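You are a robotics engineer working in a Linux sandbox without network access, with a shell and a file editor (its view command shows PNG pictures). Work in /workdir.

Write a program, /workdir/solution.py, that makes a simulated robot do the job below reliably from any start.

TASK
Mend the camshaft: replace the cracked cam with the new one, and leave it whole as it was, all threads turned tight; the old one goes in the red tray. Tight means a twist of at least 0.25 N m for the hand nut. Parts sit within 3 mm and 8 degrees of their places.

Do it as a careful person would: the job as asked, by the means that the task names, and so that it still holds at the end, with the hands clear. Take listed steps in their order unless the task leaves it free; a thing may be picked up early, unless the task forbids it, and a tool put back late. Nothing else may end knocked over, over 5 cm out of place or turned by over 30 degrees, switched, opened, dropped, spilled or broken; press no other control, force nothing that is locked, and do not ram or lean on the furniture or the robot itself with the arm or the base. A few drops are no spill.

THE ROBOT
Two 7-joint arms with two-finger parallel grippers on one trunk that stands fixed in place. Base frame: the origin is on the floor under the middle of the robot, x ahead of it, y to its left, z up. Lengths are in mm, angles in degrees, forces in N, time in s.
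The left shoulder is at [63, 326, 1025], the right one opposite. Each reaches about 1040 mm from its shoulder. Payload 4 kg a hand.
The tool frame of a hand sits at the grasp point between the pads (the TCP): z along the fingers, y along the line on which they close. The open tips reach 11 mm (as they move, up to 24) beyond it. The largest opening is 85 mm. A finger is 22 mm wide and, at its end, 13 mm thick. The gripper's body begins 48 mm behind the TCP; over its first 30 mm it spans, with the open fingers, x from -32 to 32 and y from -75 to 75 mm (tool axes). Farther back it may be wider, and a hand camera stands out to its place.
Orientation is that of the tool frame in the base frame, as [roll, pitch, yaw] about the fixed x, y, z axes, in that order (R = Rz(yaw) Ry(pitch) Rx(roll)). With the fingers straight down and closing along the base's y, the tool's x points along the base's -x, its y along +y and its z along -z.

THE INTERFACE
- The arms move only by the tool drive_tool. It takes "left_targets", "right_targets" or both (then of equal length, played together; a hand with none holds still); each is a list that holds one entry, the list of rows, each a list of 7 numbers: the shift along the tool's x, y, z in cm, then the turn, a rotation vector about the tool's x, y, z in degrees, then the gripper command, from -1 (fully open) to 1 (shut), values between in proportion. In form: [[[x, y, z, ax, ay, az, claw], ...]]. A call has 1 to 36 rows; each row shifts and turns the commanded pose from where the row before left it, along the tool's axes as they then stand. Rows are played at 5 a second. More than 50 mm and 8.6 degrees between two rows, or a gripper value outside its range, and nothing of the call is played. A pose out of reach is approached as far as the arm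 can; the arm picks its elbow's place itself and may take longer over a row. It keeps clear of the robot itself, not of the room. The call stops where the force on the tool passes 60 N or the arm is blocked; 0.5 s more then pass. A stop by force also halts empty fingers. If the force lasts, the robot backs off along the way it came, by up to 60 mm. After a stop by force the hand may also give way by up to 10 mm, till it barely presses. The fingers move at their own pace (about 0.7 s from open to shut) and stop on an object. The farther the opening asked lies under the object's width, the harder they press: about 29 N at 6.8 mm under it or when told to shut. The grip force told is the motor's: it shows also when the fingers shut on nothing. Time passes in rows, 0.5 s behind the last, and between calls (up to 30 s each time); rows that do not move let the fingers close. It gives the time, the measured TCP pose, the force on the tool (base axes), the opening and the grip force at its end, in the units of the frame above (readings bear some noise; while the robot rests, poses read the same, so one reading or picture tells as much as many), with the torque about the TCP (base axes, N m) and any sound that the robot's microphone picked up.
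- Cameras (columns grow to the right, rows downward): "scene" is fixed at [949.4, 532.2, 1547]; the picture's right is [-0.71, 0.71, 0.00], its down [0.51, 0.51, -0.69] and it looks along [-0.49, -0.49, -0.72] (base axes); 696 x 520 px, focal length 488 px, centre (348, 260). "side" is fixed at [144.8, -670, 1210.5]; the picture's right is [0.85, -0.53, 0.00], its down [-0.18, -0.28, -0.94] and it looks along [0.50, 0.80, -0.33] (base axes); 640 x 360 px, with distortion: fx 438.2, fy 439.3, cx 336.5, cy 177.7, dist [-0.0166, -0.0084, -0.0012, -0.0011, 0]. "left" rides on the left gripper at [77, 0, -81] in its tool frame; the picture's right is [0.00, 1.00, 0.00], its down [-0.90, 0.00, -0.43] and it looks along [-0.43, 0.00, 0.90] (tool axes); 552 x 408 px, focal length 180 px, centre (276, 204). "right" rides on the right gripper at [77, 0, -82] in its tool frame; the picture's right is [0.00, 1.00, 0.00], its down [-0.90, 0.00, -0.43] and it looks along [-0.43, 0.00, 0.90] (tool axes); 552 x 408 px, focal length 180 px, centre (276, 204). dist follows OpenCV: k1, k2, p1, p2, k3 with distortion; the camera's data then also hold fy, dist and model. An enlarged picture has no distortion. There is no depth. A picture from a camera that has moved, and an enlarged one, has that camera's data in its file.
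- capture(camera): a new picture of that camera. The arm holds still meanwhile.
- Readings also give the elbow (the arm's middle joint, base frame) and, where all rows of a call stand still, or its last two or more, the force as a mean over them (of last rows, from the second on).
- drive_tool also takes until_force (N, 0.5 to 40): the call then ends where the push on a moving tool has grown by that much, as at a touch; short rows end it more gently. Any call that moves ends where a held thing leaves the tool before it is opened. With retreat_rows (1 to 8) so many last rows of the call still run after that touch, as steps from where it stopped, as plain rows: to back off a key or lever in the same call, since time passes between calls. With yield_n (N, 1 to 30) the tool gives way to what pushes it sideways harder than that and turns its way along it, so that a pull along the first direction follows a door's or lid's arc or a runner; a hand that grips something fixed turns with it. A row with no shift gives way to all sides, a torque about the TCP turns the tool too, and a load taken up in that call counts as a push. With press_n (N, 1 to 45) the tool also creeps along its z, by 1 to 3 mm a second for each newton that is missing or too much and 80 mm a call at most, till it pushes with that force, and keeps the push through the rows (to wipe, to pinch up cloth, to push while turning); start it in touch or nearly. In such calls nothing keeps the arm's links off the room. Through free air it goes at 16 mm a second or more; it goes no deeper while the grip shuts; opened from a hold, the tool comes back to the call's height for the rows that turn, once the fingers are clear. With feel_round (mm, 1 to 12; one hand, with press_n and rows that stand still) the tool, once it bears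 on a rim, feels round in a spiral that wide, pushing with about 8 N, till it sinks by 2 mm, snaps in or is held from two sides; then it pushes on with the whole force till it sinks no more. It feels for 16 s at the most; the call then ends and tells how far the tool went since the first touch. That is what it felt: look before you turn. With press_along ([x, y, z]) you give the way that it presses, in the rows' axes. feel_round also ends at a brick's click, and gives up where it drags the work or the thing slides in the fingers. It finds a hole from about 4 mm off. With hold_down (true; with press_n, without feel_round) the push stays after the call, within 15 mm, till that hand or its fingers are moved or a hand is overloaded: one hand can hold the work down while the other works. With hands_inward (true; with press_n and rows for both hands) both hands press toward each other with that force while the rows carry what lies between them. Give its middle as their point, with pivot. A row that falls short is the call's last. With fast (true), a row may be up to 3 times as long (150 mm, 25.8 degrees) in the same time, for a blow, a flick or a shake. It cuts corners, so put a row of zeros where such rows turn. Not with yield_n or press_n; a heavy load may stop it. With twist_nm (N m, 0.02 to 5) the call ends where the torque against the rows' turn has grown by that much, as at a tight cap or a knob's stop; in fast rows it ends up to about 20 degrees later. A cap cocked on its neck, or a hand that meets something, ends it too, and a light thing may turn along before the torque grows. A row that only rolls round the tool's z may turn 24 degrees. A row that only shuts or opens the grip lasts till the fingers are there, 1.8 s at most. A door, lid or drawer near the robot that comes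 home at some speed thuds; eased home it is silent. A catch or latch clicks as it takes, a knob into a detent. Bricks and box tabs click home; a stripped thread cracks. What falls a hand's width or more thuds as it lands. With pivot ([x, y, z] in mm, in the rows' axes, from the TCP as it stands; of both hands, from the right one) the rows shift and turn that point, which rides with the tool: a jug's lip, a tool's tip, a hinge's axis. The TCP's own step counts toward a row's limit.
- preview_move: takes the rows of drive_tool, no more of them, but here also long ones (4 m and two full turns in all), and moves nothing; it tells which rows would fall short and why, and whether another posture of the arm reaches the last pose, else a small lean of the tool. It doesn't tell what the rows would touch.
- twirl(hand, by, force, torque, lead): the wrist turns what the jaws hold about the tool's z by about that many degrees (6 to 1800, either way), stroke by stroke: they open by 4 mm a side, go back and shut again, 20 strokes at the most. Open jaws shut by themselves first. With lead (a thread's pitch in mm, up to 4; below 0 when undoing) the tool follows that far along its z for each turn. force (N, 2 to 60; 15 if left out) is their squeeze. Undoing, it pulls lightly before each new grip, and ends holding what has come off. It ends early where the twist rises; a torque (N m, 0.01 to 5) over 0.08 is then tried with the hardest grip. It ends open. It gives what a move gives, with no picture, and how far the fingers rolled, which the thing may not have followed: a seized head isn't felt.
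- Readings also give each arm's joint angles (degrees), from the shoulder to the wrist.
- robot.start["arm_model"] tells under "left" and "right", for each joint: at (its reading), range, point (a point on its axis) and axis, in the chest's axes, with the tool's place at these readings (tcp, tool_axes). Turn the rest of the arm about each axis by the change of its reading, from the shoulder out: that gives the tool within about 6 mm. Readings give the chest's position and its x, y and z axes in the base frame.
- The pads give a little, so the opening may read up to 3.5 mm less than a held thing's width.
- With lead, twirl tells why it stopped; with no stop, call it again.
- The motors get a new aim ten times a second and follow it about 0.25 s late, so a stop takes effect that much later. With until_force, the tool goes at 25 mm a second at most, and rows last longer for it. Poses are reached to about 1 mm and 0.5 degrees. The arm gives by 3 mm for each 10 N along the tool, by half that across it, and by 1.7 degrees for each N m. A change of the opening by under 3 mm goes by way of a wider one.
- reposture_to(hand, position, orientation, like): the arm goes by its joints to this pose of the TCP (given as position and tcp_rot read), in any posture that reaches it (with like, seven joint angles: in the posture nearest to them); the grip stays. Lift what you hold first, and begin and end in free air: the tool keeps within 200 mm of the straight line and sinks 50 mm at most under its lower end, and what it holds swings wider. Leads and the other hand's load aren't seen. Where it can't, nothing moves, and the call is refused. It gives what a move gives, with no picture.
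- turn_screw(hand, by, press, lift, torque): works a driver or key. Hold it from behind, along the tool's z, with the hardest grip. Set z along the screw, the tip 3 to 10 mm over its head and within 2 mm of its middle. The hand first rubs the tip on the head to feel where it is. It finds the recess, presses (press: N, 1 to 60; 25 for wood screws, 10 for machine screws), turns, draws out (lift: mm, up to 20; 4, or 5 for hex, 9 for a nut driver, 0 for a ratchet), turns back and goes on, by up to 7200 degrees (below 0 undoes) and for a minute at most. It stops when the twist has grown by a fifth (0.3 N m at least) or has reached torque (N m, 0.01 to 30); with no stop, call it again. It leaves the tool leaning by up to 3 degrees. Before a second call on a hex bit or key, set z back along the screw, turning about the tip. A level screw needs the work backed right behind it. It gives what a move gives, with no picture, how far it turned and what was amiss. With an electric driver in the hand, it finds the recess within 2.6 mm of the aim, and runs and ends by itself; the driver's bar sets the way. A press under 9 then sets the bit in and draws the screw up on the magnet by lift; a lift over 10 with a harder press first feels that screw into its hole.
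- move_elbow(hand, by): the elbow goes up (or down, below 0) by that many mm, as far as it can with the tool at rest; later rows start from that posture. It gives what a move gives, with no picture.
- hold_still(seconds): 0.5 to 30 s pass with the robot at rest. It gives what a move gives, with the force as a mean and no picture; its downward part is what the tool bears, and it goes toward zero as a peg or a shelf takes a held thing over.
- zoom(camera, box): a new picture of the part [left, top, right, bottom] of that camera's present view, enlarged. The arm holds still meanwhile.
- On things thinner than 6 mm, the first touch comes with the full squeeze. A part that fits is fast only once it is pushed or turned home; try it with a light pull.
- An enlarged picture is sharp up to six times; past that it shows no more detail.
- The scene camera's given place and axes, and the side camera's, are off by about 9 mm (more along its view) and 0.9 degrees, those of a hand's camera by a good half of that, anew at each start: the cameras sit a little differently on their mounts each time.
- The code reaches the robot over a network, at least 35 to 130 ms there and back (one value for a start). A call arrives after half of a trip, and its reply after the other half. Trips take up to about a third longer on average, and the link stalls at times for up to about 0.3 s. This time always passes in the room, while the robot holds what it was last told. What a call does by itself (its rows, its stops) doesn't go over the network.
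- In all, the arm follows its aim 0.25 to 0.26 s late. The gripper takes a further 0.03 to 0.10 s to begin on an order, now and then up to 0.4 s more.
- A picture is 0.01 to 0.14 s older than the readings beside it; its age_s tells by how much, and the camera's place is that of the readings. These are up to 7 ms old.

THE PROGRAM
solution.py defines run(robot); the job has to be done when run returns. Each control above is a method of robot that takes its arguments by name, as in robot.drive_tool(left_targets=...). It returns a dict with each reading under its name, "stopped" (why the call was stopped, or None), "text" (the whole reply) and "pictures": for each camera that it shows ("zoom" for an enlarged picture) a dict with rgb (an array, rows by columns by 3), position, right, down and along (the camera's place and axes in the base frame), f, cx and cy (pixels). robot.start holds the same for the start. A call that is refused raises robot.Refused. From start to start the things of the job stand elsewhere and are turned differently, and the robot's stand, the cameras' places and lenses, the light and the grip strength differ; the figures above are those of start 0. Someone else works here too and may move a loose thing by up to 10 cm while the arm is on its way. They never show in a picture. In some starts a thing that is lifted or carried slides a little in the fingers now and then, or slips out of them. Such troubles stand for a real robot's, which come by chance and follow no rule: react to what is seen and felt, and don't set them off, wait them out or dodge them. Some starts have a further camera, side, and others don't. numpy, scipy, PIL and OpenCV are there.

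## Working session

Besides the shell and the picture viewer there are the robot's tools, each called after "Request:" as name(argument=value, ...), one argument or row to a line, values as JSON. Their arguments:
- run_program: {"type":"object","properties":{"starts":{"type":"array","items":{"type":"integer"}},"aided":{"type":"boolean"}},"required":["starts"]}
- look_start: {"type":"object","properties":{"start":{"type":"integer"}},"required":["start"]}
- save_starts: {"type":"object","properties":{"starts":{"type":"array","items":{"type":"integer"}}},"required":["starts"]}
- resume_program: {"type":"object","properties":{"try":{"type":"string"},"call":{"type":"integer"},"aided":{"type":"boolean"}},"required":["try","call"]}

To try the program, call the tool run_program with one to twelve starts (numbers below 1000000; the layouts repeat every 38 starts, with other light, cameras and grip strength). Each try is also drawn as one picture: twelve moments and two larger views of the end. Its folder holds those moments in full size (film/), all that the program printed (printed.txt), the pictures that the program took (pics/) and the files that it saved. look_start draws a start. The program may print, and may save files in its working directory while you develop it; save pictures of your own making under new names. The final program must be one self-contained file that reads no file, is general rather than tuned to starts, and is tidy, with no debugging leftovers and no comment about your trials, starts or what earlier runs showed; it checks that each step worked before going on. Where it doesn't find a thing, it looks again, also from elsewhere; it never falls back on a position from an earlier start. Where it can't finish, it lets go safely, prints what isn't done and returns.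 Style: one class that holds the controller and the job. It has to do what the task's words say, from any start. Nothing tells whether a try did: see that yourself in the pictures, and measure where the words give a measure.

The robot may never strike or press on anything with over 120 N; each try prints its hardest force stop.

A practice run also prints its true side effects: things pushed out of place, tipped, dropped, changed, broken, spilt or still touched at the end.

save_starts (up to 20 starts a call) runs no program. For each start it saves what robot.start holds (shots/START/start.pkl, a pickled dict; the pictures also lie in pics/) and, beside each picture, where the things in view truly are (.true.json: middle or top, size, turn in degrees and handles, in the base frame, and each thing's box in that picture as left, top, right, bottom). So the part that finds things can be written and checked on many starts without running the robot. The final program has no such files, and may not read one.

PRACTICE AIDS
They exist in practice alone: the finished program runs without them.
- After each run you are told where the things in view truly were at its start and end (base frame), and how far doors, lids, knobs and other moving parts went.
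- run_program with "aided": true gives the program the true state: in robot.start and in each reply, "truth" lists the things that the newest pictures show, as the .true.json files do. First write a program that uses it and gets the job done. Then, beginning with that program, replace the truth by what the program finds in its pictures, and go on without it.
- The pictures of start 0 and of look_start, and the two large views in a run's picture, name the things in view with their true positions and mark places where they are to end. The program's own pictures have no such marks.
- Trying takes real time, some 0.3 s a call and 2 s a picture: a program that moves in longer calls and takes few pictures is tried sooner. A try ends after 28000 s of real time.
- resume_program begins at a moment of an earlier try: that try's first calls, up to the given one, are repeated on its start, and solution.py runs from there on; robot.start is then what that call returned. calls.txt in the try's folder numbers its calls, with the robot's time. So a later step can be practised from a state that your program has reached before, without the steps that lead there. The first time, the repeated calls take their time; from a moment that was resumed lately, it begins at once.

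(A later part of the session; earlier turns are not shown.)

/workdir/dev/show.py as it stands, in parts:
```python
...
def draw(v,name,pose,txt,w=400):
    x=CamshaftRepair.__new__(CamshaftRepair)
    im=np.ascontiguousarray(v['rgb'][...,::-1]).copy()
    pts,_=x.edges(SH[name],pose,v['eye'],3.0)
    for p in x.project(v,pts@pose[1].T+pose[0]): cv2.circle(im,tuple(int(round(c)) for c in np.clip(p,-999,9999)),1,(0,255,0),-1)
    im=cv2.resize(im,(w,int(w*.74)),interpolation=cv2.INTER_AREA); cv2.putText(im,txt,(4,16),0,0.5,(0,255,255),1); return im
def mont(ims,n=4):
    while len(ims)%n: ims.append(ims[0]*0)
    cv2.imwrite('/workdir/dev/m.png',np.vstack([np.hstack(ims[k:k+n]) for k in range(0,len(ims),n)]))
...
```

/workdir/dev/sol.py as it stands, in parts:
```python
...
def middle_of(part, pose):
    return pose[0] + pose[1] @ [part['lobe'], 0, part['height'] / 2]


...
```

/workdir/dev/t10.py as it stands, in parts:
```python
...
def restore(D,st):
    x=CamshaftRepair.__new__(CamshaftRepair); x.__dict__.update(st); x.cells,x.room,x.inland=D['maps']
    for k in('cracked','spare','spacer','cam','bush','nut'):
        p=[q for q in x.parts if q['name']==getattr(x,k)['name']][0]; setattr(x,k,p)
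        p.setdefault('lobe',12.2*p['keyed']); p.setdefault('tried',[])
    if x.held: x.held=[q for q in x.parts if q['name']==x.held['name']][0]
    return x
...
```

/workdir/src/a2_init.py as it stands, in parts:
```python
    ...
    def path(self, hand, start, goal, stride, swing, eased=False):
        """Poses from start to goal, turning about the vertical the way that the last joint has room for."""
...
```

```bash
cd /workdir && python3 - <<'E'
import sys,pickle,glob,re; sys.path.insert(0,'/workdir/dev')
from show import *
from t10 import restore
ims=[]
for run,name,true in(('41','upper cam',(724,14,757)),('49','spacer tube',(578,151,755)),('45','spacer tube',None),('51','hand nut',None)):
    D=pickle.load(open(f'runs/016_start{run}/log.pkl','rb')); L=D['log']; x=restore(D,D['end']); P={p['name']:p for p in x.parts}
    E=[e for e in L if e[0]=='rest' and e[3]==name and e[5][0] in(None,'astray')]
    E=sorted(E,key=lambda e:np.linalg.norm(middle_of(P[name],e[4])-true))[:2] if true else [e for e in E if e[-1][1]>0.4][:2]
    for e in E:
        ims.append(draw(e[2],name,e[-1][0],f"{run} #{e[1]} {e[-1][1]:.2f}",360))
        print(run,e[1],(middle_of(P[name],e[-1][0])-x.base).round(),e[-1][0][1][:,2].round(2),[(np.array(t['centre'])-x.base.round(),t.get('tilt')) for t in e[5][1] or [] if t['name'].split()[-1]==name.split()[-1]])
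mont(ims)
E
sed -n '/DROP spacer/,/transfer cracked/p' runs/016_start45/trace.txt | grep -v -E "engage|q 0.0 |still" | cut -c1-150 | head -24
```

```text
41 192 [ 88. 116.   8.] [0. 0. 1.] [(array([ 95., 159.,   9.]), 0), (array([ 89., 114.,  18.]), 90), (array([-12.,   0.,  39.]), 0)]
41 245 [ 88. 124.   8.] [0. 0. 1.] [(array([ 95., 159.,   9.]), 0), (array([ 89., 114.,  18.]), 90), (array([-12.,   0.,  39.]), 0)]
49 155 [ 43. 100.  15.] [0.2 1.  0. ] [(array([ 43., 101.,  15.]), 90)]
49 229 [ 44. 100.  15.] [ 0.2  1.  -0. ] [(array([ 43., 101.,  15.]), 90)]
45 107 [174.   8.  15.] [-0.9  0.5  0. ] [(array([174.,   9.,  15.]), 90)]
45 114 [175.   8.  15.] [-0.9  0.5  0. ] [(array([174.,   9.,  15.]), 90)]
51 71 [ 2. 79. 15.] [-0.   0.3  0.9] [(array([ 2., 81., 15.]), 21)]
51 75 [ 2. 81. 18.] [-0.1  0.3  0.9] [(array([ 2., 81., 15.]), 21)]
[456 #99] #### DROP spacer tube [ 35.7 -48.9 156.2]
[458 #100] EXC RuntimeError('the spacer tube slipped out of the fingers') 
[462 #107] sight spacer tube None q 0.59 [200.6  -6.4  15. ] shift [-1.3  0.6  0. ] axis [-0.87, 0.49, 0.0]
[462 #107] == rescue spacer tube [200.6  -6.4  15. ] axis [-0.87, 0.49, 0.0]
[462 #107] EXC RuntimeError('neither hand can get at the spacer tube') 
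[486 #114] sight spacer tube None q 0.59 [200.9  -6.4  15. ] shift [-1.1  0.6  0. ] axis [-0.87, 0.49, 0.0]
[486 #114] == rescue spacer tube [200.9  -6.4  15. ] axis [-0.87, 0.49, 0.0]
[486 #114] EXC RuntimeError('neither hand can get at the spacer tube') 
[508 #121] sight spacer tube None q 0.59 [200.7  -6.4  15. ] shift [-1.3  0.6 -0. ] axis [-0.87, 0.49, 0.0]
[508 #121] == rescue spacer tube [200.7  -6.4  15. ] axis [-0.87, 0.49, 0.0]
[508 #121] EXC RuntimeError('neither hand can get at the spacer tube') 
[528 #128] sight spacer tube None q 0.59 [200.4  -6.4  15. ] shift [-1.6  0.6 -0. ] axis [-0.87, 0.49, 0.0]
[528 #128] == rescue spacer tube [200.4  -6.4  15. ] axis [-0.87, 0.49, 0.0]
[528 #128] EXC RuntimeError('neither hand can get at the spacer tube') 
[549 #135] sight spacer tube None q 0.59 [200.5  -6.4  15. ] shift [-1.5  0.6 -0. ] axis [-0.87, 0.49, 0.0]
[549 #135] == rescue spacer tube [200.5  -6.4  15. ] axis [-0.87, 0.49, 0.0]
[549 #135] EXC RuntimeError('neither hand can get at the spacer tube') 
[573 #142] sight spacer tube None q 0.59 [200.7  -6.4  15. ] shift [-1.3  0.6 -0. ] axis [-0.87, 0.49, 0.0]
[573 #142] == rescue spacer tube [200.7  -6.4  15. ] axis [-0.87, 0.49, 0.0]
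[605 #146] reposture_to right None [34.3, 53.5, 0.8, 25.9, 30.2, 84.0, 118.0]
[605 #147] pick spacer tube z [0.5, -0.28, -0.82] az 151 30.0
[611 #150] sight spacer tube astray q 0.66 [201.1  -6.8  15.3] shift [ 0.4 -0.5  0.3] axis [-0.87, 0.49, 0.0]
[621 #154] picked True 29.8 27.3 [33.1, 80.4, 2.4, 18.4, 30.7, 66.6, 108.8]
[623 #156] fit_held spacer tube q 0.58 shift [-0.1 -0.2  0.1] rot [-0.1 -0.2  0.5]
```

View /workdir/dev/m.png

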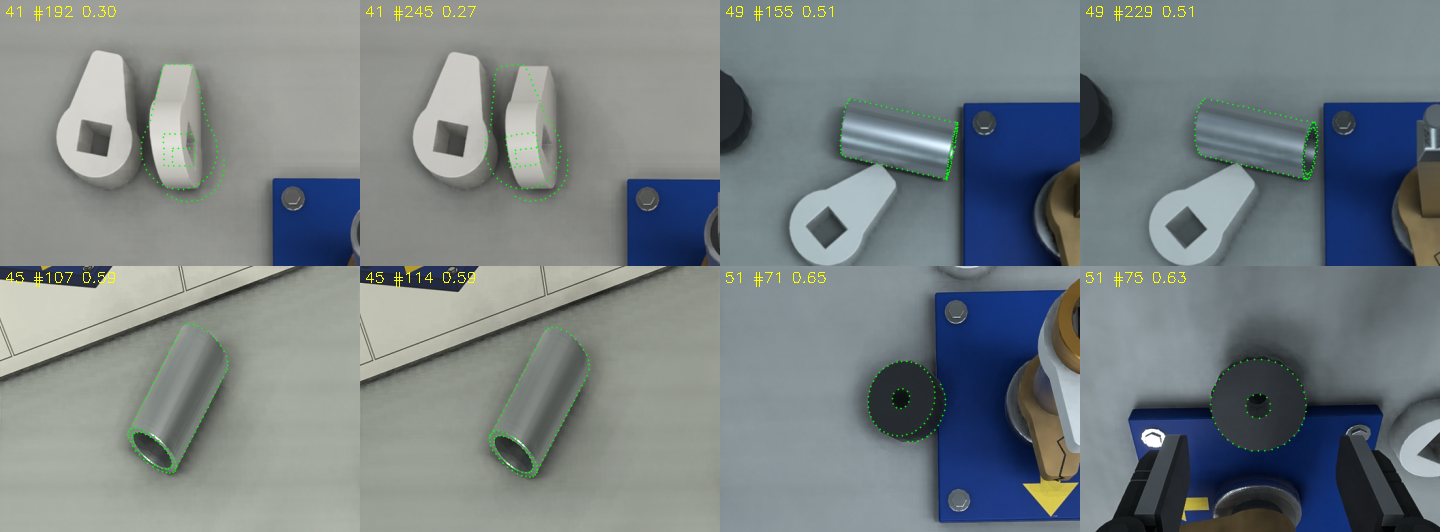

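```bash
cd /workdir && cat build.sh && cat src/a_head.py src/a2_init.py
```

```text
#!/bin/sh
cd /workdir
cat src/a_head.py src/a2_init.py src/b_vision.py src/b2_table.py src/c_survey.py src/d_plan.py src/e_job.py > dev/sol.py
if [ "$1" = final ]; then cp dev/sol.py solution.py; else cat dev/sol.py dev/${1:-dbg}.py > solution.py; fi
python3 -m pyflakes dev/sol.py 2>/dev/null; python3 -c "import ast;ast.parse(open('/workdir/solution.py').read())"; wc -l dev/sol.py
"""Mend the upright camshaft: swap the cracked cam for the new one and rebuild the stack.

Lengths are in mm and angles in degrees. A pose is a pair (position, rotation matrix).
A part's frame lies at the middle of its lower face, z along its bore, x toward a cam's nose.
"""
import itertools

import cv2
import numpy as np
from scipy import ndimage
from scipy.optimize import least_squares
from scipy.spatial.transform import Rotation

UP = np.array([0.0, 0.0, 1.0])
HANDS = ('left', 'right')
MIRROR = {'left': -1, 'right': 1}

# The fixture, with heights above the table.
PLATE_HALF, PLATE_TOP = 65.0, 8.0
BOLTS = np.array([[53.0, 53.0, 11.0], [-53.0, 53.0, 11.0], [-53.0, -53.0, 11.0], [53.0, -53.0, 11.0]])
STUD_TOP = 154.0
SHAFT = ((30.0, 25.0), (132.0, 11.5), (STUD_TOP, 6.0))  # top and radius of its collar, square and stud
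THREAD, PITCH, TORQUE = 9.0, 1.5, 0.45  # the nut's travel, its pitch, and the twist it is tightened to in N m
TRAY_HALF, TRAY_RIM, TRAY_FLOOR = np.array([75.0, 60.0]), 35.0, 4.0


def turn(axis, angle):
    """Rotation matrix about a unit axis."""
    return cv2.Rodrigues(np.asarray(axis, float) * np.radians(angle))[0]


def rotvec(matrix):
    return Rotation.from_matrix(matrix).as_rotvec(degrees=True)


def wrap(angle, period=360.0):
    return (angle + period / 2) % period - period / 2


def bearing(vector):
    return float(np.degrees(np.arctan2(vector[1], vector[0])))


def heading(angle):
    return np.array([np.cos(np.radians(angle)), np.sin(np.radians(angle)), 0.0])


def attitude(azimuth, tilt):
    """Tool axes with the fingers leaning from straight down toward the azimuth, camera uppermost."""
    return turn(UP, azimuth) @ turn([0, 1, 0], -tilt) @ np.diag([1.0, -1.0, -1.0])


def compose(a, b):
    return a[0] + a[1] @ b[0], a[1] @ b[1]


def invert(a):
    return -a[1].T @ a[0], a[1].T


def raised(pose, by):
    return pose[0] + by * UP, pose[1]


def facing(rotation):
    """Azimuth of a tool: the level direction square to the line on which its fingers close."""
    return bearing(np.cross(UP, rotation[:, 1]))


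def middle_of(part, pose):
    return pose[0] + pose[1] @ [part['lobe'], 0, part['height'] / 2]


def swung(pose, pivot, rotation):
    return pivot + rotation @ (pose[0] - pivot), rotation @ pose[1]


def resting(part, rotation, spot):
    """Pose of a part, so turned, that stands or lies on level ground with its bore's middle over a spot."""
    rise = part['height'] if abs(rotation[2, 2]) > 0.7 else part['width']
    return spot + rise / 2 * UP - part['height'] / 2 * rotation[:, 2], rotation


def tip_reach(opening):
    """How far the finger tips stand beyond the TCP."""
    return 24.0 - 13.0 * (opening / 85.0) ** 2


def circle(radius, start=0.0, stop=360.0):
    angles = np.radians(np.linspace(start, stop, 73))
    return radius * np.column_stack([np.cos(angles), np.sin(angles)])


def contour(corners, spacing):
    """Evenly spaced points and tangents along an anticlockwise closed polygon."""
    corners = np.vstack([corners, corners[:1]])
    run = np.r_[0, np.cumsum(np.linalg.norm(np.diff(corners, axis=0), axis=1))]
    along = np.arange(spacing / 2, run[-1], spacing)
    points, ahead = (np.column_stack([np.interp(s, run, corners[:, 0]), np.interp(s, run, corners[:, 1]), 0 * s])
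                     for s in (along, along + 0.01))
    return points, (ahead - points) / np.linalg.norm(ahead - points, axis=1, keepdims=True)


CAM_OUTLINE = np.vstack([circle(20.9, 50, 310), [[42.8, -8.6], [44.6, -7.4], [45.3, -5.5],
                                                 [45.3, 5.5], [44.6, 7.4], [42.8, 8.6]]])
CAM_BORE = 8.5 * np.array([[1.0, 1.0], [-1.0, 1.0], [-1.0, -1.0], [1.0, -1.0]])

# width: between the pads; grip: height of the finger tips above the part's foot; lobe: how far its middle lies
# off the bore; skirt: height at which its flank begins; face: size of its top face, as a share of the outline.
PLAIN = dict(height=16.0, grip=3.0, lobe=0.0, skirt=0.0, face=1.0, keyed=False)
CAM = dict(PLAIN, outline=CAM_OUTLINE, bore=CAM_BORE, width=42.0, lobe=12.2, keyed=True)
SPACER = dict(PLAIN, outline=circle(14.9), bore=circle(12.2), width=30.0, height=60.0, grip=43.0)
BUSH = dict(PLAIN, outline=circle(17.9), bore=circle(12.2), width=36.0)
NUT = dict(PLAIN, outline=circle(20.5), bore=circle(5.25), width=42.0, height=24.0, grip=8.0, skirt=8.5, face=0.98)
NUT_HUB = 17.0  # radius of the nut below its skirt

# Styles of grasp with their costs: the fingers' lean from the vertical, and how much higher than usual they hold.
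STYLES = {(30, 0.0): 0.0, (15, 0.0): 0.6, (0, 0.0): 1.0, (0, 7.0): 4.0, (55, 0.0): 1.5, (62, 0.0): 2.0}
WIDE, NARROW = 20.0, 12.0  # how much wider than a part the fingers open: as a rule, and in a tight place


class CamshaftRepair:
    """Controller and job."""

    def __init__(self, robot):
        self.robot = robot
        self.now = dict(robot.start)
        self.arms = robot.start['arm_model']
        self.chest = (np.array(robot.start['chest position']), np.array(robot.start['chest axes']).T)
        self.shoulder = {h: self.chest[0] + self.chest[1] @ self.arms[h]['point'][1] for h in HANDS}
        self.base, self.nose = None, None
        self.mount, self.fixture, self.tone = {}, {}, {}
        self.aim = {h: self.pose(h) for h in HANDS}
        self.claw = {h: -1.0 for h in HANDS}
        self.hand = None
        self.held, self.hold, self.span, self.gape = None, None, None, None
        self.first = {c: self.view_of(robot.start['pictures'][c], c) for c in ('scene',) + HANDS}
        self.lens = {h: compose(invert(self.pose(h)), self.first[h]['told']) for h in HANDS}
        self.tray, self.cells, self.room, self.inland = None, None, None, None
        self.tight = True

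        # where: 'shaft', 'hand', 'table', 'tray', 'astray' (seen, but lying awkwardly) or None (to be looked for).
        def part(name, shape, seat, colour, tilts, where='shaft'):
            return dict(shape, name=name, seat=seat, colour=colour, tilts=tilts, where=where, pose=None, tried=[])

        self.cracked = part('cracked cam', CAM, 30.0, 'brown', (55, 62))
        self.spare = part('new cam', CAM, 30.0, 'pale', (55, 62), where=None)
        self.spacer = part('spacer tube', SPACER, 46.0, 'pale or dark', (30,))
        self.cam = part('upper cam', CAM, 106.0, 'pale', (0, 15, 30))
        self.bush = part('bearing bush', BUSH, 122.0, 'brown', (0, 15, 30))
        self.nut = part('hand nut', NUT, 138.0, 'dark', (0,))
        self.parts = [self.cracked, self.spare, self.spacer, self.cam, self.bush, self.nut]

    @property
    def table(self):
        return self.base[2]

    def seat_of(self, part):
        return self.base + part['seat'] * UP, turn(UP, self.nose)

    def place_of(self, part):
        return self.seat_of(part) if part['where'] == 'shaft' else part['pose']

    # ------------------------------------------------------------------ arms

    def call(self, control, **arguments):
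        reply = getattr(self.robot, control)(**arguments)
        self.now.update(reply)
        return reply

    def offset(self, hand):
        """What to add to a hand's readings so that both hands have the fixture at the same place."""
        return self.base - self.fixture[hand] if hand in self.fixture else np.zeros(3)

    def pose(self, hand):
        rotation = Rotation.from_euler('xyz', self.now[hand + '_tcp_rot'], degrees=True).as_matrix()
        return self.now[hand + '_position'] + self.offset(hand), rotation

    def outward(self, hand, point):
        """Bearing of a point from the hand's shoulder."""
        return bearing(point - self.shoulder[hand])

    def chain(self, hand, joints):
        """Tool pose, joint axes and joint places at the given joint angles."""
        arm, link, axes, places = self.arms[hand], self.chest, [], []
        for axis, point, angle in zip(np.array(arm['axis']), np.array(arm['point']), joints - np.array(arm['at'])):
            axes.append(link[1] @ axis)
            places.append(link[0] + link[1] @ point)
            rotation = turn(axis, angle)
            link = compose(link, (point - rotation @ point, rotation))
        return compose(link, (np.array(arm['tcp']), np.array(arm['tool_axes']).T)), np.array(axes), np.array(places)

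    def solve(self, hand, goal, joints):
        """Elbow-up joint angles for a pose, well inside the joints' ranges, or None."""
        low, high = np.array(self.arms[hand]['range']).T + np.array([[8, 8, 8, 16, 8, 6, 10], [-8, -8, -8, -5, -8, -6, -10]])
        joints = np.array(joints, float)
        for _ in range(30):
            (position, rotation), axes, places = self.chain(hand, joints)
            error = np.r_[(goal[0] - position) / 300, np.radians(rotvec(goal[1] @ rotation.T))]
            if np.linalg.norm(error) < 0.004:
                return joints
            jacobian = np.vstack([np.cross(axes, position - places).T / 300, axes.T]) * [1, 1, 0, 1, 1, 1, 1]
            step = np.degrees(jacobian.T @ np.linalg.solve(jacobian @ jacobian.T + 1e-3 * np.eye(6), error))
            joints = np.clip(joints + step * min(1.0, 25 / np.abs(step).max()), low, high)
        return None

    def posture(self, hand, goal, flipped):
        """Joint angles for a pose with the wrist bent down or, for steep side grasps, flipped up."""
        if np.linalg.norm(goal[0] - 310 * goal[1][:, 2] - self.shoulder[hand]) > 735:
            return None
        outward = self.outward(hand, goal[0])
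        swivel = 0 if flipped else wrap(facing(goal[1]) - outward)
        seed = [outward * MIRROR[hand], 40, 0, 90, 0, -45 if flipped else 55, swivel * MIRROR[hand]]
        joints = self.solve(hand, goal, seed)
        return joints if joints is not None and joints[5] * (-1 if flipped else 1) > 10 else None

    def path(self, hand, start, goal, stride, swing, eased=False):
        """Poses from start to goal, turning about the vertical the way that the last joint has room for."""
        outward = [self.outward(hand, p) for p, _ in (start, goal)]
        swivel = [wrap(facing(r) - out) for (_, r), out in zip((start, goal), outward)]
        yaw = swivel[1] - swivel[0] + wrap(outward[1] - outward[0])
        lean = rotvec(start[1].T @ turn(UP, -yaw) @ goal[1])
        count = max(np.linalg.norm(goal[0] - start[0]) / stride, (abs(yaw) + np.linalg.norm(lean)) / swing, 1.0)
        shares = np.linspace(0, 1, int(np.ceil(count * (1.5 if eased else 1))) + 1)[1:]
        if eased:
            shares = shares ** 2 * (3 - 2 * shares)
        return [(start[0] + s * (goal[0] - start[0]),
                 turn(UP, s * yaw) @ start[1] @ Rotation.from_rotvec(s * lean, degrees=True).as_matrix()) for s in shares]

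    def rows(self, hand, poses):
        steps = (compose(invert(a), b) for a, b in zip([self.aim[hand]] + poses, poses))
        return [[*(shift / 10).tolist(), *rotvec(rotation).tolist(), self.claw[hand]] for shift, rotation in steps]

    def in_reach(self, hand, goals):
        """Whether the arm, as it stands, can pass through these poses."""
        poses = [p for a, b in zip([self.aim[hand]] + goals, goals) for p in self.path(hand, a, b, 200, 45)]
        reply = self.robot.preview_move(**{hand + '_targets': [self.rows(hand, poses)[:36]]})
        return 'every row is in reach' in reply['text']

    def move(self, goal, stride=45.0, touch=None, hand=None):
        """Go straight to a pose. Returns True where a touch of the given force ended the move."""
        hand = hand or self.hand
        return self.follow(hand, self.path(hand, self.aim[hand], goal, stride, 8.0, eased=touch is None), touch)

    def follow(self, hand, poses, touch=None):
        start, goal = self.aim[hand], poses[-1]
        rows = self.rows(hand, poses) + [[0.0] * 6 + [self.claw[hand]]] * 3
        options = {'until_force': touch} if touch else {}
        for first in range(0, len(rows), 36):
            reply = self.call('drive_tool', **{hand + '_targets': [rows[first:first + 36]]}, **options)
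            if reply['stopped'] or 'out of reach' in reply['text']:
                self.aim[hand] = self.pose(hand)
                self.check_hold(str(reply['stopped']))
                if touch and 'as much as was asked' in str(reply['stopped']):
                    way = (goal[0] - start[0]) / max(np.linalg.norm(goal[0] - start[0]), 1e-6)
                    self.aim[hand] = (start[0] + way * (way @ (self.aim[hand][0] - start[0])), goal[1])
                    return True
                raise RuntimeError(reply['stopped'] or f'the {hand} hand fell short of its aim')
        position, rotation = self.pose(hand)
        trust = 0.0 if np.linalg.norm(self.force(hand)) > 1.5 else 0.4
        self.aim[hand] = (goal[0] + trust * (position - goal[0]),
                          Rotation.from_rotvec(trust * rotvec(rotation @ goal[1].T), degrees=True).as_matrix() @ goal[1])
        self.check_hold()
        return False

    def unwind(self, hand):
        """Roll the hand back where its last joint is near the end of its range."""
        wound = self.now[hand + '_joint angles'][6] * MIRROR[hand]
        if abs(wound) > 100:
            position, rotation = self.aim[hand]
            self.follow(hand, [(position, rotation @ turn(UP, angle)) for angle in np.linspace(0, wound, 17)[1:]])

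    def force(self, hand):
        return np.array(self.now.get(hand + '_mean force', self.now[hand + '_force']))

    def fingers(self, opening):
        """Ask for an opening; returns the one reached."""
        hand = self.hand
        self.claw[hand] = float(np.clip(1 - 2 * opening / 85, -1, 1))
        return self.call('drive_tool', **{hand + '_targets': [[[0.0] * 6 + [self.claw[hand]]] * 3]})[hand + '_opening']

    def check_hold(self, why=''):
        if self.held and (self.now[self.hand + '_opening'] < self.span - 8 or 'left the tool' in why):
            part, self.held = self.held, None
            part.update(where=None, pose=compose(self.pose(self.hand), self.hold))
            self.fingers(self.gape)
            raise RuntimeError(f"the {part['name']} slipped out of the fingers")

    def reposture(self, hand, goal, flipped):
        joints = self.posture(hand, goal, flipped)
        like = {} if joints is None else {'like': joints.tolist()}
        angles = Rotation.from_matrix(goal[1]).as_euler('xyz', degrees=True)
        try:
            self.call('reposture_to', hand=hand, position=(goal[0] - self.offset(hand)).tolist(),
                      orientation=angles.tolist(), **like)
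        except self.robot.Refused:
            return False
        self.aim[hand] = self.pose(hand)
        return True

    def rest_pose(self, hand, flipped):
        """High up, and off to the hand's own side of the work."""
        azimuth = self.outward(hand, self.base) + (50 if hand == 'left' else -50)
        position = self.shoulder[hand] + (600 if flipped else 350) * heading(azimuth)
        return np.r_[position[:2], self.table + 380], attitude(azimuth, 60 if flipped else 0)

    def flipped(self, hand):
        return self.now[hand + '_joint angles'][5] < 0

    def withdraw(self, hand):
        """Take a hand up and away from the work."""
        goal = self.rest_pose(hand, self.flipped(hand))
        if np.linalg.norm(self.aim[hand][0] - goal[0]) < 30:
            return
        climb = self.table + 230 - self.aim[hand][0][2]
        if climb > 5:
            inward = 0.4 * max(climb - 60, 0) * heading(self.outward(hand, self.aim[hand][0]))
            above = raised(self.aim[hand], climb)
            self.move(above if self.in_reach(hand, [above]) else (above[0] - inward, above[1]), hand=hand)
        for _ in range(3):
            if self.in_reach(hand, [goal]):
                return self.move(goal, hand=hand)
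            if self.reposture(hand, goal, self.flipped(hand)):
                return None
            halfway = ((self.aim[hand][0] + goal[0]) / 2, self.aim[hand][1])
            if self.in_reach(hand, [halfway]):
                self.move(halfway, hand=hand)
        raise RuntimeError(f'the {hand} hand cannot withdraw')

    def engage(self, hand, flipped, goals):
        """Make this the working hand, in a posture from which it reaches the given poses."""
        self.withdraw('left' if hand == 'right' else 'right')
        self.hand = hand
        joints = self.now[hand + '_joint angles']
        easy = self.flipped(hand) == flipped and joints[1] > -25 and abs(joints[2]) < 55
        if easy and self.in_reach(hand, self.route(goals[0]) + goals[1:]):
            return True
        self.withdraw(hand)
        front = (goals[0][0] - 80 * heading(self.outward(hand, goals[0][0])))[:2]
        for goal in ((np.r_[front, self.table + 340], goals[0][1]), self.rest_pose(hand, flipped)):
            if self.posture(hand, goal, flipped) is not None and self.reposture(hand, goal, flipped):
                break
        return self.in_reach(hand, self.route(goals[0]) + goals[1:])

    # ------------------------------------------------------------------ keeping clear

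    def obstacles(self, but=None):
        """Upright prisms: middle with the height of the top, yaw, half sides, rounding."""
        prisms = [(self.base + PLATE_TOP * UP, self.nose, (PLATE_HALF, PLATE_HALF), 0.0)]
        prisms += [(self.base + turn(UP, self.nose) @ bolt + UP, 0.0, (0, 0), 7.0) for bolt in BOLTS]
        prisms += [(self.base + top * UP, 0.0, (0, 0), radius) for top, radius in SHAFT]
        if self.tray:
            for k in range(4):
                yaw = bearing(self.tray[1][:, 0]) + 90 * k
                wall = self.tray[0] + (TRAY_HALF[k % 2] - 2) * heading(yaw) + TRAY_RIM * UP
                prisms.append((wall, yaw, (0, TRAY_HALF[1 - k % 2]), 3.0))
        for part in self.parts:
            if part is not but and part['where'] in ('shaft', 'table', 'tray'):
                pose = self.place_of(part)
                prisms.append((middle_of(part, pose) + part['height'] / 2 * UP, bearing(pose[1][:, 0]),
                               (part['lobe'], 0), part['width'] / 2))
            elif part is not but and part['where'] == 'astray':
                prisms.append((middle_of(part, part['pose']) + 25 * UP, 0.0, (0, 0), 34.0))
        return prisms

    def on_axis(self, position):
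        return np.linalg.norm((position - self.base)[:2]) < 10

    def in_tray(self, points):
        return self.tray is not None and (np.abs((points - self.tray[0]) @ self.tray[1])[..., :2] < TRAY_HALF - 8).all(-1)

    def ground(self, points):
        """Height of what lies under these points: the table, the plate or the tray's floor."""
        on_plate = (np.abs((points - self.base) @ turn(UP, self.nose))[..., :2] < PLATE_HALF).all(-1)
        return self.table + PLATE_TOP * on_plate + TRAY_FLOOR * self.in_tray(points)

    @staticmethod
    def hull(opening):
        """Points that fill the hand, in the tool frame."""
        pad, tip = opening / 2, tip_reach(opening)
        boxes = [(-20, 20, -44, 44, -100, -47), (-55, -31, -17, 17, -120, -80), (65, 99, -13, 13, -116, -81),
                 (-38, 38, -38, 38, -220, -100), (38, 78, -45, 45, -165, -137)]
        for s in (1, -1):
            boxes += [(-11, 11, s * pad, s * (pad + 13), tip - 40, tip), (-9, 9, s * 62, s * 76, -95, -30),
                      (-14, 14, s * (pad + 4), s * (pad + 33), tip - 57, tip - 38)]
        return np.vstack([np.stack(np.meshgrid(*(np.linspace(a, b, int(abs(b - a) / 16) + 2)
                                                 for a, b in zip(box[::2], box[1::2]))), -1).reshape(-1, 3) for box in boxes])

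    @staticmethod
    def beside(points, prism):
        """Level distance of points from a prism."""
        top, yaw, half, rounding = prism
        return np.linalg.norm(np.maximum(np.abs((points - top) @ turn(UP, yaw))[..., :2] - half, 0), axis=-1) - rounding

    def clearance(self, points, prisms, terrain=True):
        """Least gap between the points and the prisms, or what rises behind the bare table."""
        gap = np.inf
        behind = points[(points - self.base) @ heading(self.nose) < -40]
        if terrain and self.inland is not None and len(behind):
            rise = np.minimum(-2.5 * (self.charted(self.inland, behind) + 10), 280)
            gap = np.min(behind[:, 2] - self.table - rise, where=rise > 0, initial=gap)
        for prism in prisms:
            gap = min(gap, np.maximum(self.beside(points, prism), points[:, 2] - prism[0][2]).min())
        return gap

    def route(self, goal):
        """Poses on the way to a goal, as low as leaves a margin: up, across and down, or for a load aslant beside the shaft."""
        hand, start = self.hand, self.aim[self.hand]
        points, prisms = self.hull(self.now[hand + '_opening']), self.obstacles()

        def free(a, b):
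            swept = np.vstack([points @ r.T + p for p, r in self.path(hand, a, b, 12, 8)])
            return self.clearance(swept, prisms) > 10 and swept[:, 2].min() > self.table + 20

        if self.held:
            rims = [contour(self.held['outline'], 8.0)[0] + z * UP for z in (-2, self.held['height'])]
            points = np.vstack([points, np.vstack(rims) @ self.hold[1].T + self.hold[0]])
            low, high = sorted((start, goal), key=lambda pose: pose[0][2])
            for aside in (40, 55, 70, 90) if self.on_axis(compose(high, self.hold)[0]) else ():
                corner = (high[0] + aside * heading(bearing(low[0] - high[0])), high[1])
                if free(start, corner) and free(corner, goal):
                    return [corner, goal]
        for z in np.arange(min(start[0][2], goal[0][2], self.table + 290), self.table + 300, 10.0):
            over = [raised(end, max(z - end[0][2], 0)) for end in (start, goal)]
            if free(*over):
                break
        return [o for o, end in zip(over, (start, goal)) if o[0][2] > end[0][2] + 1] + [goal]

    def travel(self, goal):
        stops = [self.aim[self.hand]] + self.route(goal)
        self.follow(self.hand, [p for a, b in zip(stops, stops[1:]) for p in self.path(self.hand, a, b, 40.0, 8.0, eased=True)])
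```

```bash
cd /workdir && cat src/e_job.py
```

```text
    # ------------------------------------------------------------------ handling a part

    def carried(self):
        return compose(self.aim[self.hand], self.hold)

    def carrying(self, pose):
        """Tool pose that puts the held part at a pose."""
        return compose(pose, invert(self.hold))

    def regard(self):
        """See how the held part sits in the fingers. Returns False where it cannot be made out."""
        part, tool = self.held, self.pose(self.hand)
        guess = compose(tool, self.hold)
        pose, quality = self.fit_held(self.look(middle_of(part, guess), 105), part, guess, tool)
        if quality > 0.33:
            self.hold = compose(invert(tool), pose)
        return quality > 0.33

    def ease(self):
        """Give way to what pushes on the hand."""
        hand = self.hand
        for _ in range(3):
            self.call('hold_still', seconds=0.5)
            push = self.force(hand)
            if np.linalg.norm(push) < 3.0:
                break
            self.move((self.aim[hand][0] + np.clip(0.2 * push, -1.5, 1.5), self.aim[hand][1]))

    def slide(self, foot):
        """Slide the held part along the shaft to that height, firmer where it rubs. Returns whether it got there."""
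        for force in range(6, 19, 3):
            self.move(raised(self.aim[self.hand], foot - self.carried()[0][2]), stride=4.0, touch=force)
            if abs(foot - self.carried()[0][2]) < 2.5:
                return True
            self.ease()
        return False

    def bear_down(self, foot):
        """Lower the held part gently till it rests. Returns how far above the expected height that is."""
        touched = self.move(raised(self.aim[self.hand], foot - 9 - self.carried()[0][2]), stride=3.0, touch=4)
        return self.carried()[0][2] - foot if touched else -np.inf

    def feel_round(self):
        """Feel round with the held part, where it bears on the end of the shaft, till it sinks."""
        hand = self.hand
        self.ease()
        reply = self.call('drive_tool', **{hand + '_targets': [[[0.0] * 6 + [self.claw[hand]]] * 3]},
                          press_n=8, press_along=(-self.aim[hand][1][2]).tolist(), feel_round=4)
        self.aim[hand] = self.pose(hand)
        self.check_hold(str(reply['stopped']))

    def sinks_to(self, foot):
        """Slide the held part down the shaft. Returns whether it comes to rest at about that height."""
        return (self.carried()[0][2] < foot + 3 or self.slide(foot + 3)) and abs(self.bear_down(foot)) < 5

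    def let_go(self):
        """Open the fingers and rise clear of the part."""
        part, pose, self.held = self.held, self.carried(), None
        self.fingers(self.gape)
        self.rise(part, pose)

    def over(self, part, pose, tool):
        """The tool pose raised till the finger tips are clear of a part, and of the shaft if it sits on that."""
        top = middle_of(part, pose)[2] + max(part['height'] * abs(pose[1][2, 2]), part['width'] * np.hypot(*pose[1][2, :2])) / 2
        clear = max(top, self.table + STUD_TOP * self.on_axis(pose[0])) + 25
        return raised(tool, max(clear - tool[0][2] - tip_reach(part['width']) * tool[1][2, 2], 0))

    def rise(self, part, pose):
        if self.move(self.over(part, pose, self.aim[self.hand]), stride=5.0, touch=15):
            raise RuntimeError('the hand caught on something on its way up')

    def pick(self, part, tool, span):
        """Take hold of a part and lift it clear. Returns False where it no longer lies as it did."""
        pose, origin = self.place_of(part), part['where']
        self.span, self.gape = span, span + (NARROW if origin == 'astray' else WIDE)
        part['tried'].append(tool[1])
        self.fingers(self.gape)
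        self.travel(self.over(part, pose, tool))
        if origin != 'shaft':
            self.note(part, *self.sight(part, pose))
            pose, tool = part['pose'], compose(part['pose'], compose(invert(pose), tool))
            if part['where'] != origin or (origin == 'astray' and self.awkwardness(part, raised(tool, 2.0), span) == np.inf):
                return False
            self.move(self.over(part, pose, tool))
        blocked = self.move(tool, stride=4.0, touch=7) and self.aim[self.hand][0][2] > tool[0][2] + 3.5
        if not blocked and origin == 'shaft' and part is self.nut:
            self.undo(tool)
            pose = raised(pose, THREAD + 4)
        if blocked or abs(self.fingers(span - 12) - span) > 3.5:
            part.update(where=None, pose=pose)
            self.fingers(self.gape)
            self.rise(part, pose)
            raise RuntimeError(f"the fingers did not get hold of the {part['name']}")
        self.held, self.hold = part, compose(invert(self.pose(self.hand)), pose)
        part['where'] = 'hand'
        if self.on_axis(pose[0]):
            self.ease()
        self.lift()
        return True

    def lift(self):
        """Raise the held part off the shaft, or off the table and out from under the cams."""
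        hand, foot = self.hand, self.carried()[0]
        if self.on_axis(foot):
            if not self.slide(max(self.table + STUD_TOP + 14, foot[2])):
                name = self.held['name']
                self.release()
                raise RuntimeError(f'the {name} sticks on the shaft')
        elif foot[2] < self.table + 40:
            outward = middle_of(self.held, self.carried()) - self.base
            away = 85 - np.linalg.norm(outward[:2])
            if away > 0:
                self.move(raised(self.aim[hand], 5.0), stride=2.5, touch=8)
                self.move((self.aim[hand][0] + away * heading(bearing(outward)), self.aim[hand][1]), stride=4.0, touch=8)
            self.move(raised(self.aim[hand], 25.0), stride=10.0)
        if self.held is self.nut:
            self.unwind(hand)

    def check_tray(self):
        """Make sure that the tray is still under the hand."""
        before, self.tray = self.tray, self.spot_tray([self.look(self.tray[0], 600)])
        if (self.tray is None or np.linalg.norm(self.tray[0] - before[0]) > 12
                or abs(wrap(bearing(self.tray[1][:, 0]) - bearing(before[1][:, 0]), 180)) > 12):
            raise RuntimeError('the tray is no longer where it was')

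    def lay(self, goal, where):
        """Set the held part down on the table or in the tray."""
        part = self.held
        above = raised(goal, TRAY_RIM + 12 if where == 'tray' else 25)
        self.travel(self.carrying(above))
        if where == 'tray':
            self.check_tray()
        tolerance = 7 if self.regard() else 20
        self.move(self.carrying(above))
        if abs(self.bear_down(goal[0][2])) > tolerance:
            self.room[np.linalg.norm(self.cells - goal[0], axis=-1) < 50] = 0
            raise RuntimeError(f"the {part['name']} did not come to rest where it should")
        part.update(where=where, pose=goal)
        self.let_go()
        self.note(part, *self.sight(part, goal))

    def mount_on(self, yaw):
        """Slide the held part down the shaft to its seat; the nut is screwed down."""
        part = self.held
        seat = (self.seat_of(part)[0], turn(UP, self.nose if part['keyed'] else yaw))
        above = raised(seat, self.headroom(seat[0]))
        rest = seat[0][2] + THREAD * (part is self.nut)
        self.travel(self.carrying(above))
        for _ in range(3):
            if not self.regard():
                raise RuntimeError(f"the {part['name']} cannot be made out in the fingers")
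            self.move(self.carrying(above))
            seated = self.sinks_to(rest)
            if not seated and self.carried()[0][2] > max(rest, self.table + SHAFT[1][0] - 4):
                self.feel_round()
                seated = self.sinks_to(rest)
            if seated:
                part.update(where='shaft', tried=[])
                return self.tighten() if part is self.nut else self.let_go()
            self.lift()
        raise RuntimeError(f"the {part['name']} does not go down to its seat")

    # ------------------------------------------------------------------ the hand nut

    def twirl(self, by, torque):
        """Turn the nut between the fingers; returns the angle rolled and why it stopped."""
        hand = self.hand
        reply = self.call('twirl', hand=hand, by=by, force=30, torque=torque, lead=np.sign(by) * PITCH)
        self.aim[hand] = self.pose(hand)
        self.claw[hand] = float(1 - 2 * self.now[hand + '_opening'] / 85)
        return reply['fingers rolled'], str(reply['stopped'] or '')

    def undo(self, tool):
        """Unscrew the nut from this grasp, till it is free in the fingers. A loose nut is first set well into its thread."""
        torque, turned = 1.0 if self.tight else 1.5 * TORQUE, 0.0
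        if not self.tight:
            self.twirl(360, TORQUE / 2)
            self.fingers(self.gape)
            self.unwind(self.hand)
            self.move(tool)
        self.tight = False
        for _ in range(6):
            rolled, why = self.twirl(-720, torque)
            turned -= rolled
            if 'come off' in why:
                return
            self.fingers(self.gape)
            self.unwind(self.hand)
            self.move(raised(tool, min(turned / 360 * PITCH, THREAD)))
        self.nut.update(where=None, pose=self.seat_of(self.nut))
        raise RuntimeError('the hand nut does not come off')

    def tighten(self):
        """Screw the nut down from the top of its thread, till it takes the full torque at the bottom."""
        nut, hand, self.held = self.nut, self.hand, None
        self.fingers(self.gape)
        tool, travel = self.grasp(nut, self.seat_of(nut)[0], (0, 0.0), facing(self.aim[hand][1])), 0.0
        for _ in range(6):
            self.move(raised(tool, max(THREAD - travel, 0)))
            rolled, why = self.twirl(720, TORQUE)
            travel += rolled / 360 * PITCH
            self.fingers(self.gape)
            self.unwind(hand)
            if 'torque asked' in why:
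                self.tight = travel > 0.75 * THREAD
                break
        self.rise(nut, self.seat_of(nut))
        if not self.tight:
            raise RuntimeError('the hand nut did not come tight on its seat')

    # ------------------------------------------------------------------ the job

    def transfer(self, part, where):
        """Take a part to the table, the tray or the shaft; where one grasp cannot do that, a step toward it."""
        start = self.place_of(part)
        for hand, flipped, style, azimuth, kind, goal, there in itertools.islice(self.plans(part, where), 4):
            take, put = self.grasp(part, start[0], style, azimuth), self.grasp(part, goal[0], style, there)
            high = max(tool[0][2] + self.headroom(pose[0]) for tool, pose in ((take, start), (put, goal)))
            over = [raised(tool, high - tool[0][2]) for tool in (take, put)]
            if self.engage(hand, flipped, [over[0], take, *over, put]):
                if not self.pick(part, take, part['width']):
                    return None
                return self.mount_on(bearing(goal[1][:, 0])) if kind == 'shaft' else self.lay(goal, kind)
        if part['where'] == 'table':
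            part['where'] = 'astray'
        raise RuntimeError(f"neither hand can take the {part['name']} to the {where}")

    def rescue(self, part):
        """Pick up a part that lies awkwardly."""
        for hand, flipped, pose, tool, span in self.rescues(part)[:6]:
            if self.engage(hand, flipped, [self.over(part, pose, tool), tool]):
                part['pose'] = pose
                return self.pick(part, tool, span)
        part['where'] = None
        raise RuntimeError(f"neither hand can get at the {part['name']}")

    def set_aside(self):
        """Put the held part down on a free place."""
        part = self.held
        self.lift()
        self.regard()
        for flipped, goal in self.berths()[:6]:
            if self.engage(self.hand, flipped, [self.carrying(raised(goal, 25)), self.carrying(goal)]):
                return self.lay(goal, 'table')
        raise RuntimeError(f"there is no place in reach for the {part['name']}")

    def release(self):
        """Lower the held part onto whatever lies under it, and let go."""
        if self.held:
            self.bear_down(self.table)
            self.held.update(where=None, pose=self.carried())
            self.let_go()

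    def next_move(self):
        """The next part to handle and where it goes, or None when the job is done."""
        if self.cracked['where'] != 'tray':
            for part in (self.nut, self.bush, self.cam, self.spacer):
                if part['where'] == 'shaft':
                    return part, 'table'
            return self.cracked, 'tray'
        for part in (self.spare, self.spacer, self.cam, self.bush, self.nut):
            if part['where'] != 'shaft':
                return part, 'shaft'
        return None if self.tight else (self.nut, 'table')

    def step(self):
        """Do the next thing that the state of the work calls for."""
        lost, astray = ([part for part in self.parts if part['where'] == state] for state in (None, 'astray'))
        if self.inland is None:
            return self.survey()
        self.map_borders()
        if self.held:
            self.set_aside()
        elif lost:
            self.search(lost[0])
        elif self.tray is None:
            self.find_tray()
        elif astray and self.on_axis(astray[0]['pose'][0]):
            self.transfer(astray[0], 'table')
        elif astray:
            self.rescue(astray[0])
        else:
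            self.transfer(*self.next_move())

    def attempt(self, action, *arguments):
        """Run one action; returns whether it went through."""
        try:
            action(*arguments)
        except (RuntimeError, ValueError, self.robot.Refused) as trouble:
            print(f'Setback: {trouble}')
            return False
        return True

    def report(self):
        if self.cracked['where'] != 'tray':
            print('Not done: the cracked cam is not in the tray.')
        for part in self.parts:
            if part is not self.cracked and part['where'] != 'shaft':
                print(f"Not done: the {part['name']} is not on the shaft.")
        if not self.tight:
            print('Not done: the hand nut is not tight.')
        if not self.next_move():
            print('Done: the new cam is in, the hand nut is tight and the cracked cam lies in the tray.')

    def run(self):
        setbacks = []
        while self.next_move() and len(setbacks) < 90 and sum(setbacks) < 16 and sum(setbacks[-5:]) < 5:
            setbacks.append(not self.attempt(self.step))
        self.attempt(self.release)
        if self.base is not None:
            for hand in HANDS:
                self.attempt(self.withdraw, hand)
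        self.report()


def run(robot):
    CamshaftRepair(robot).run()
```

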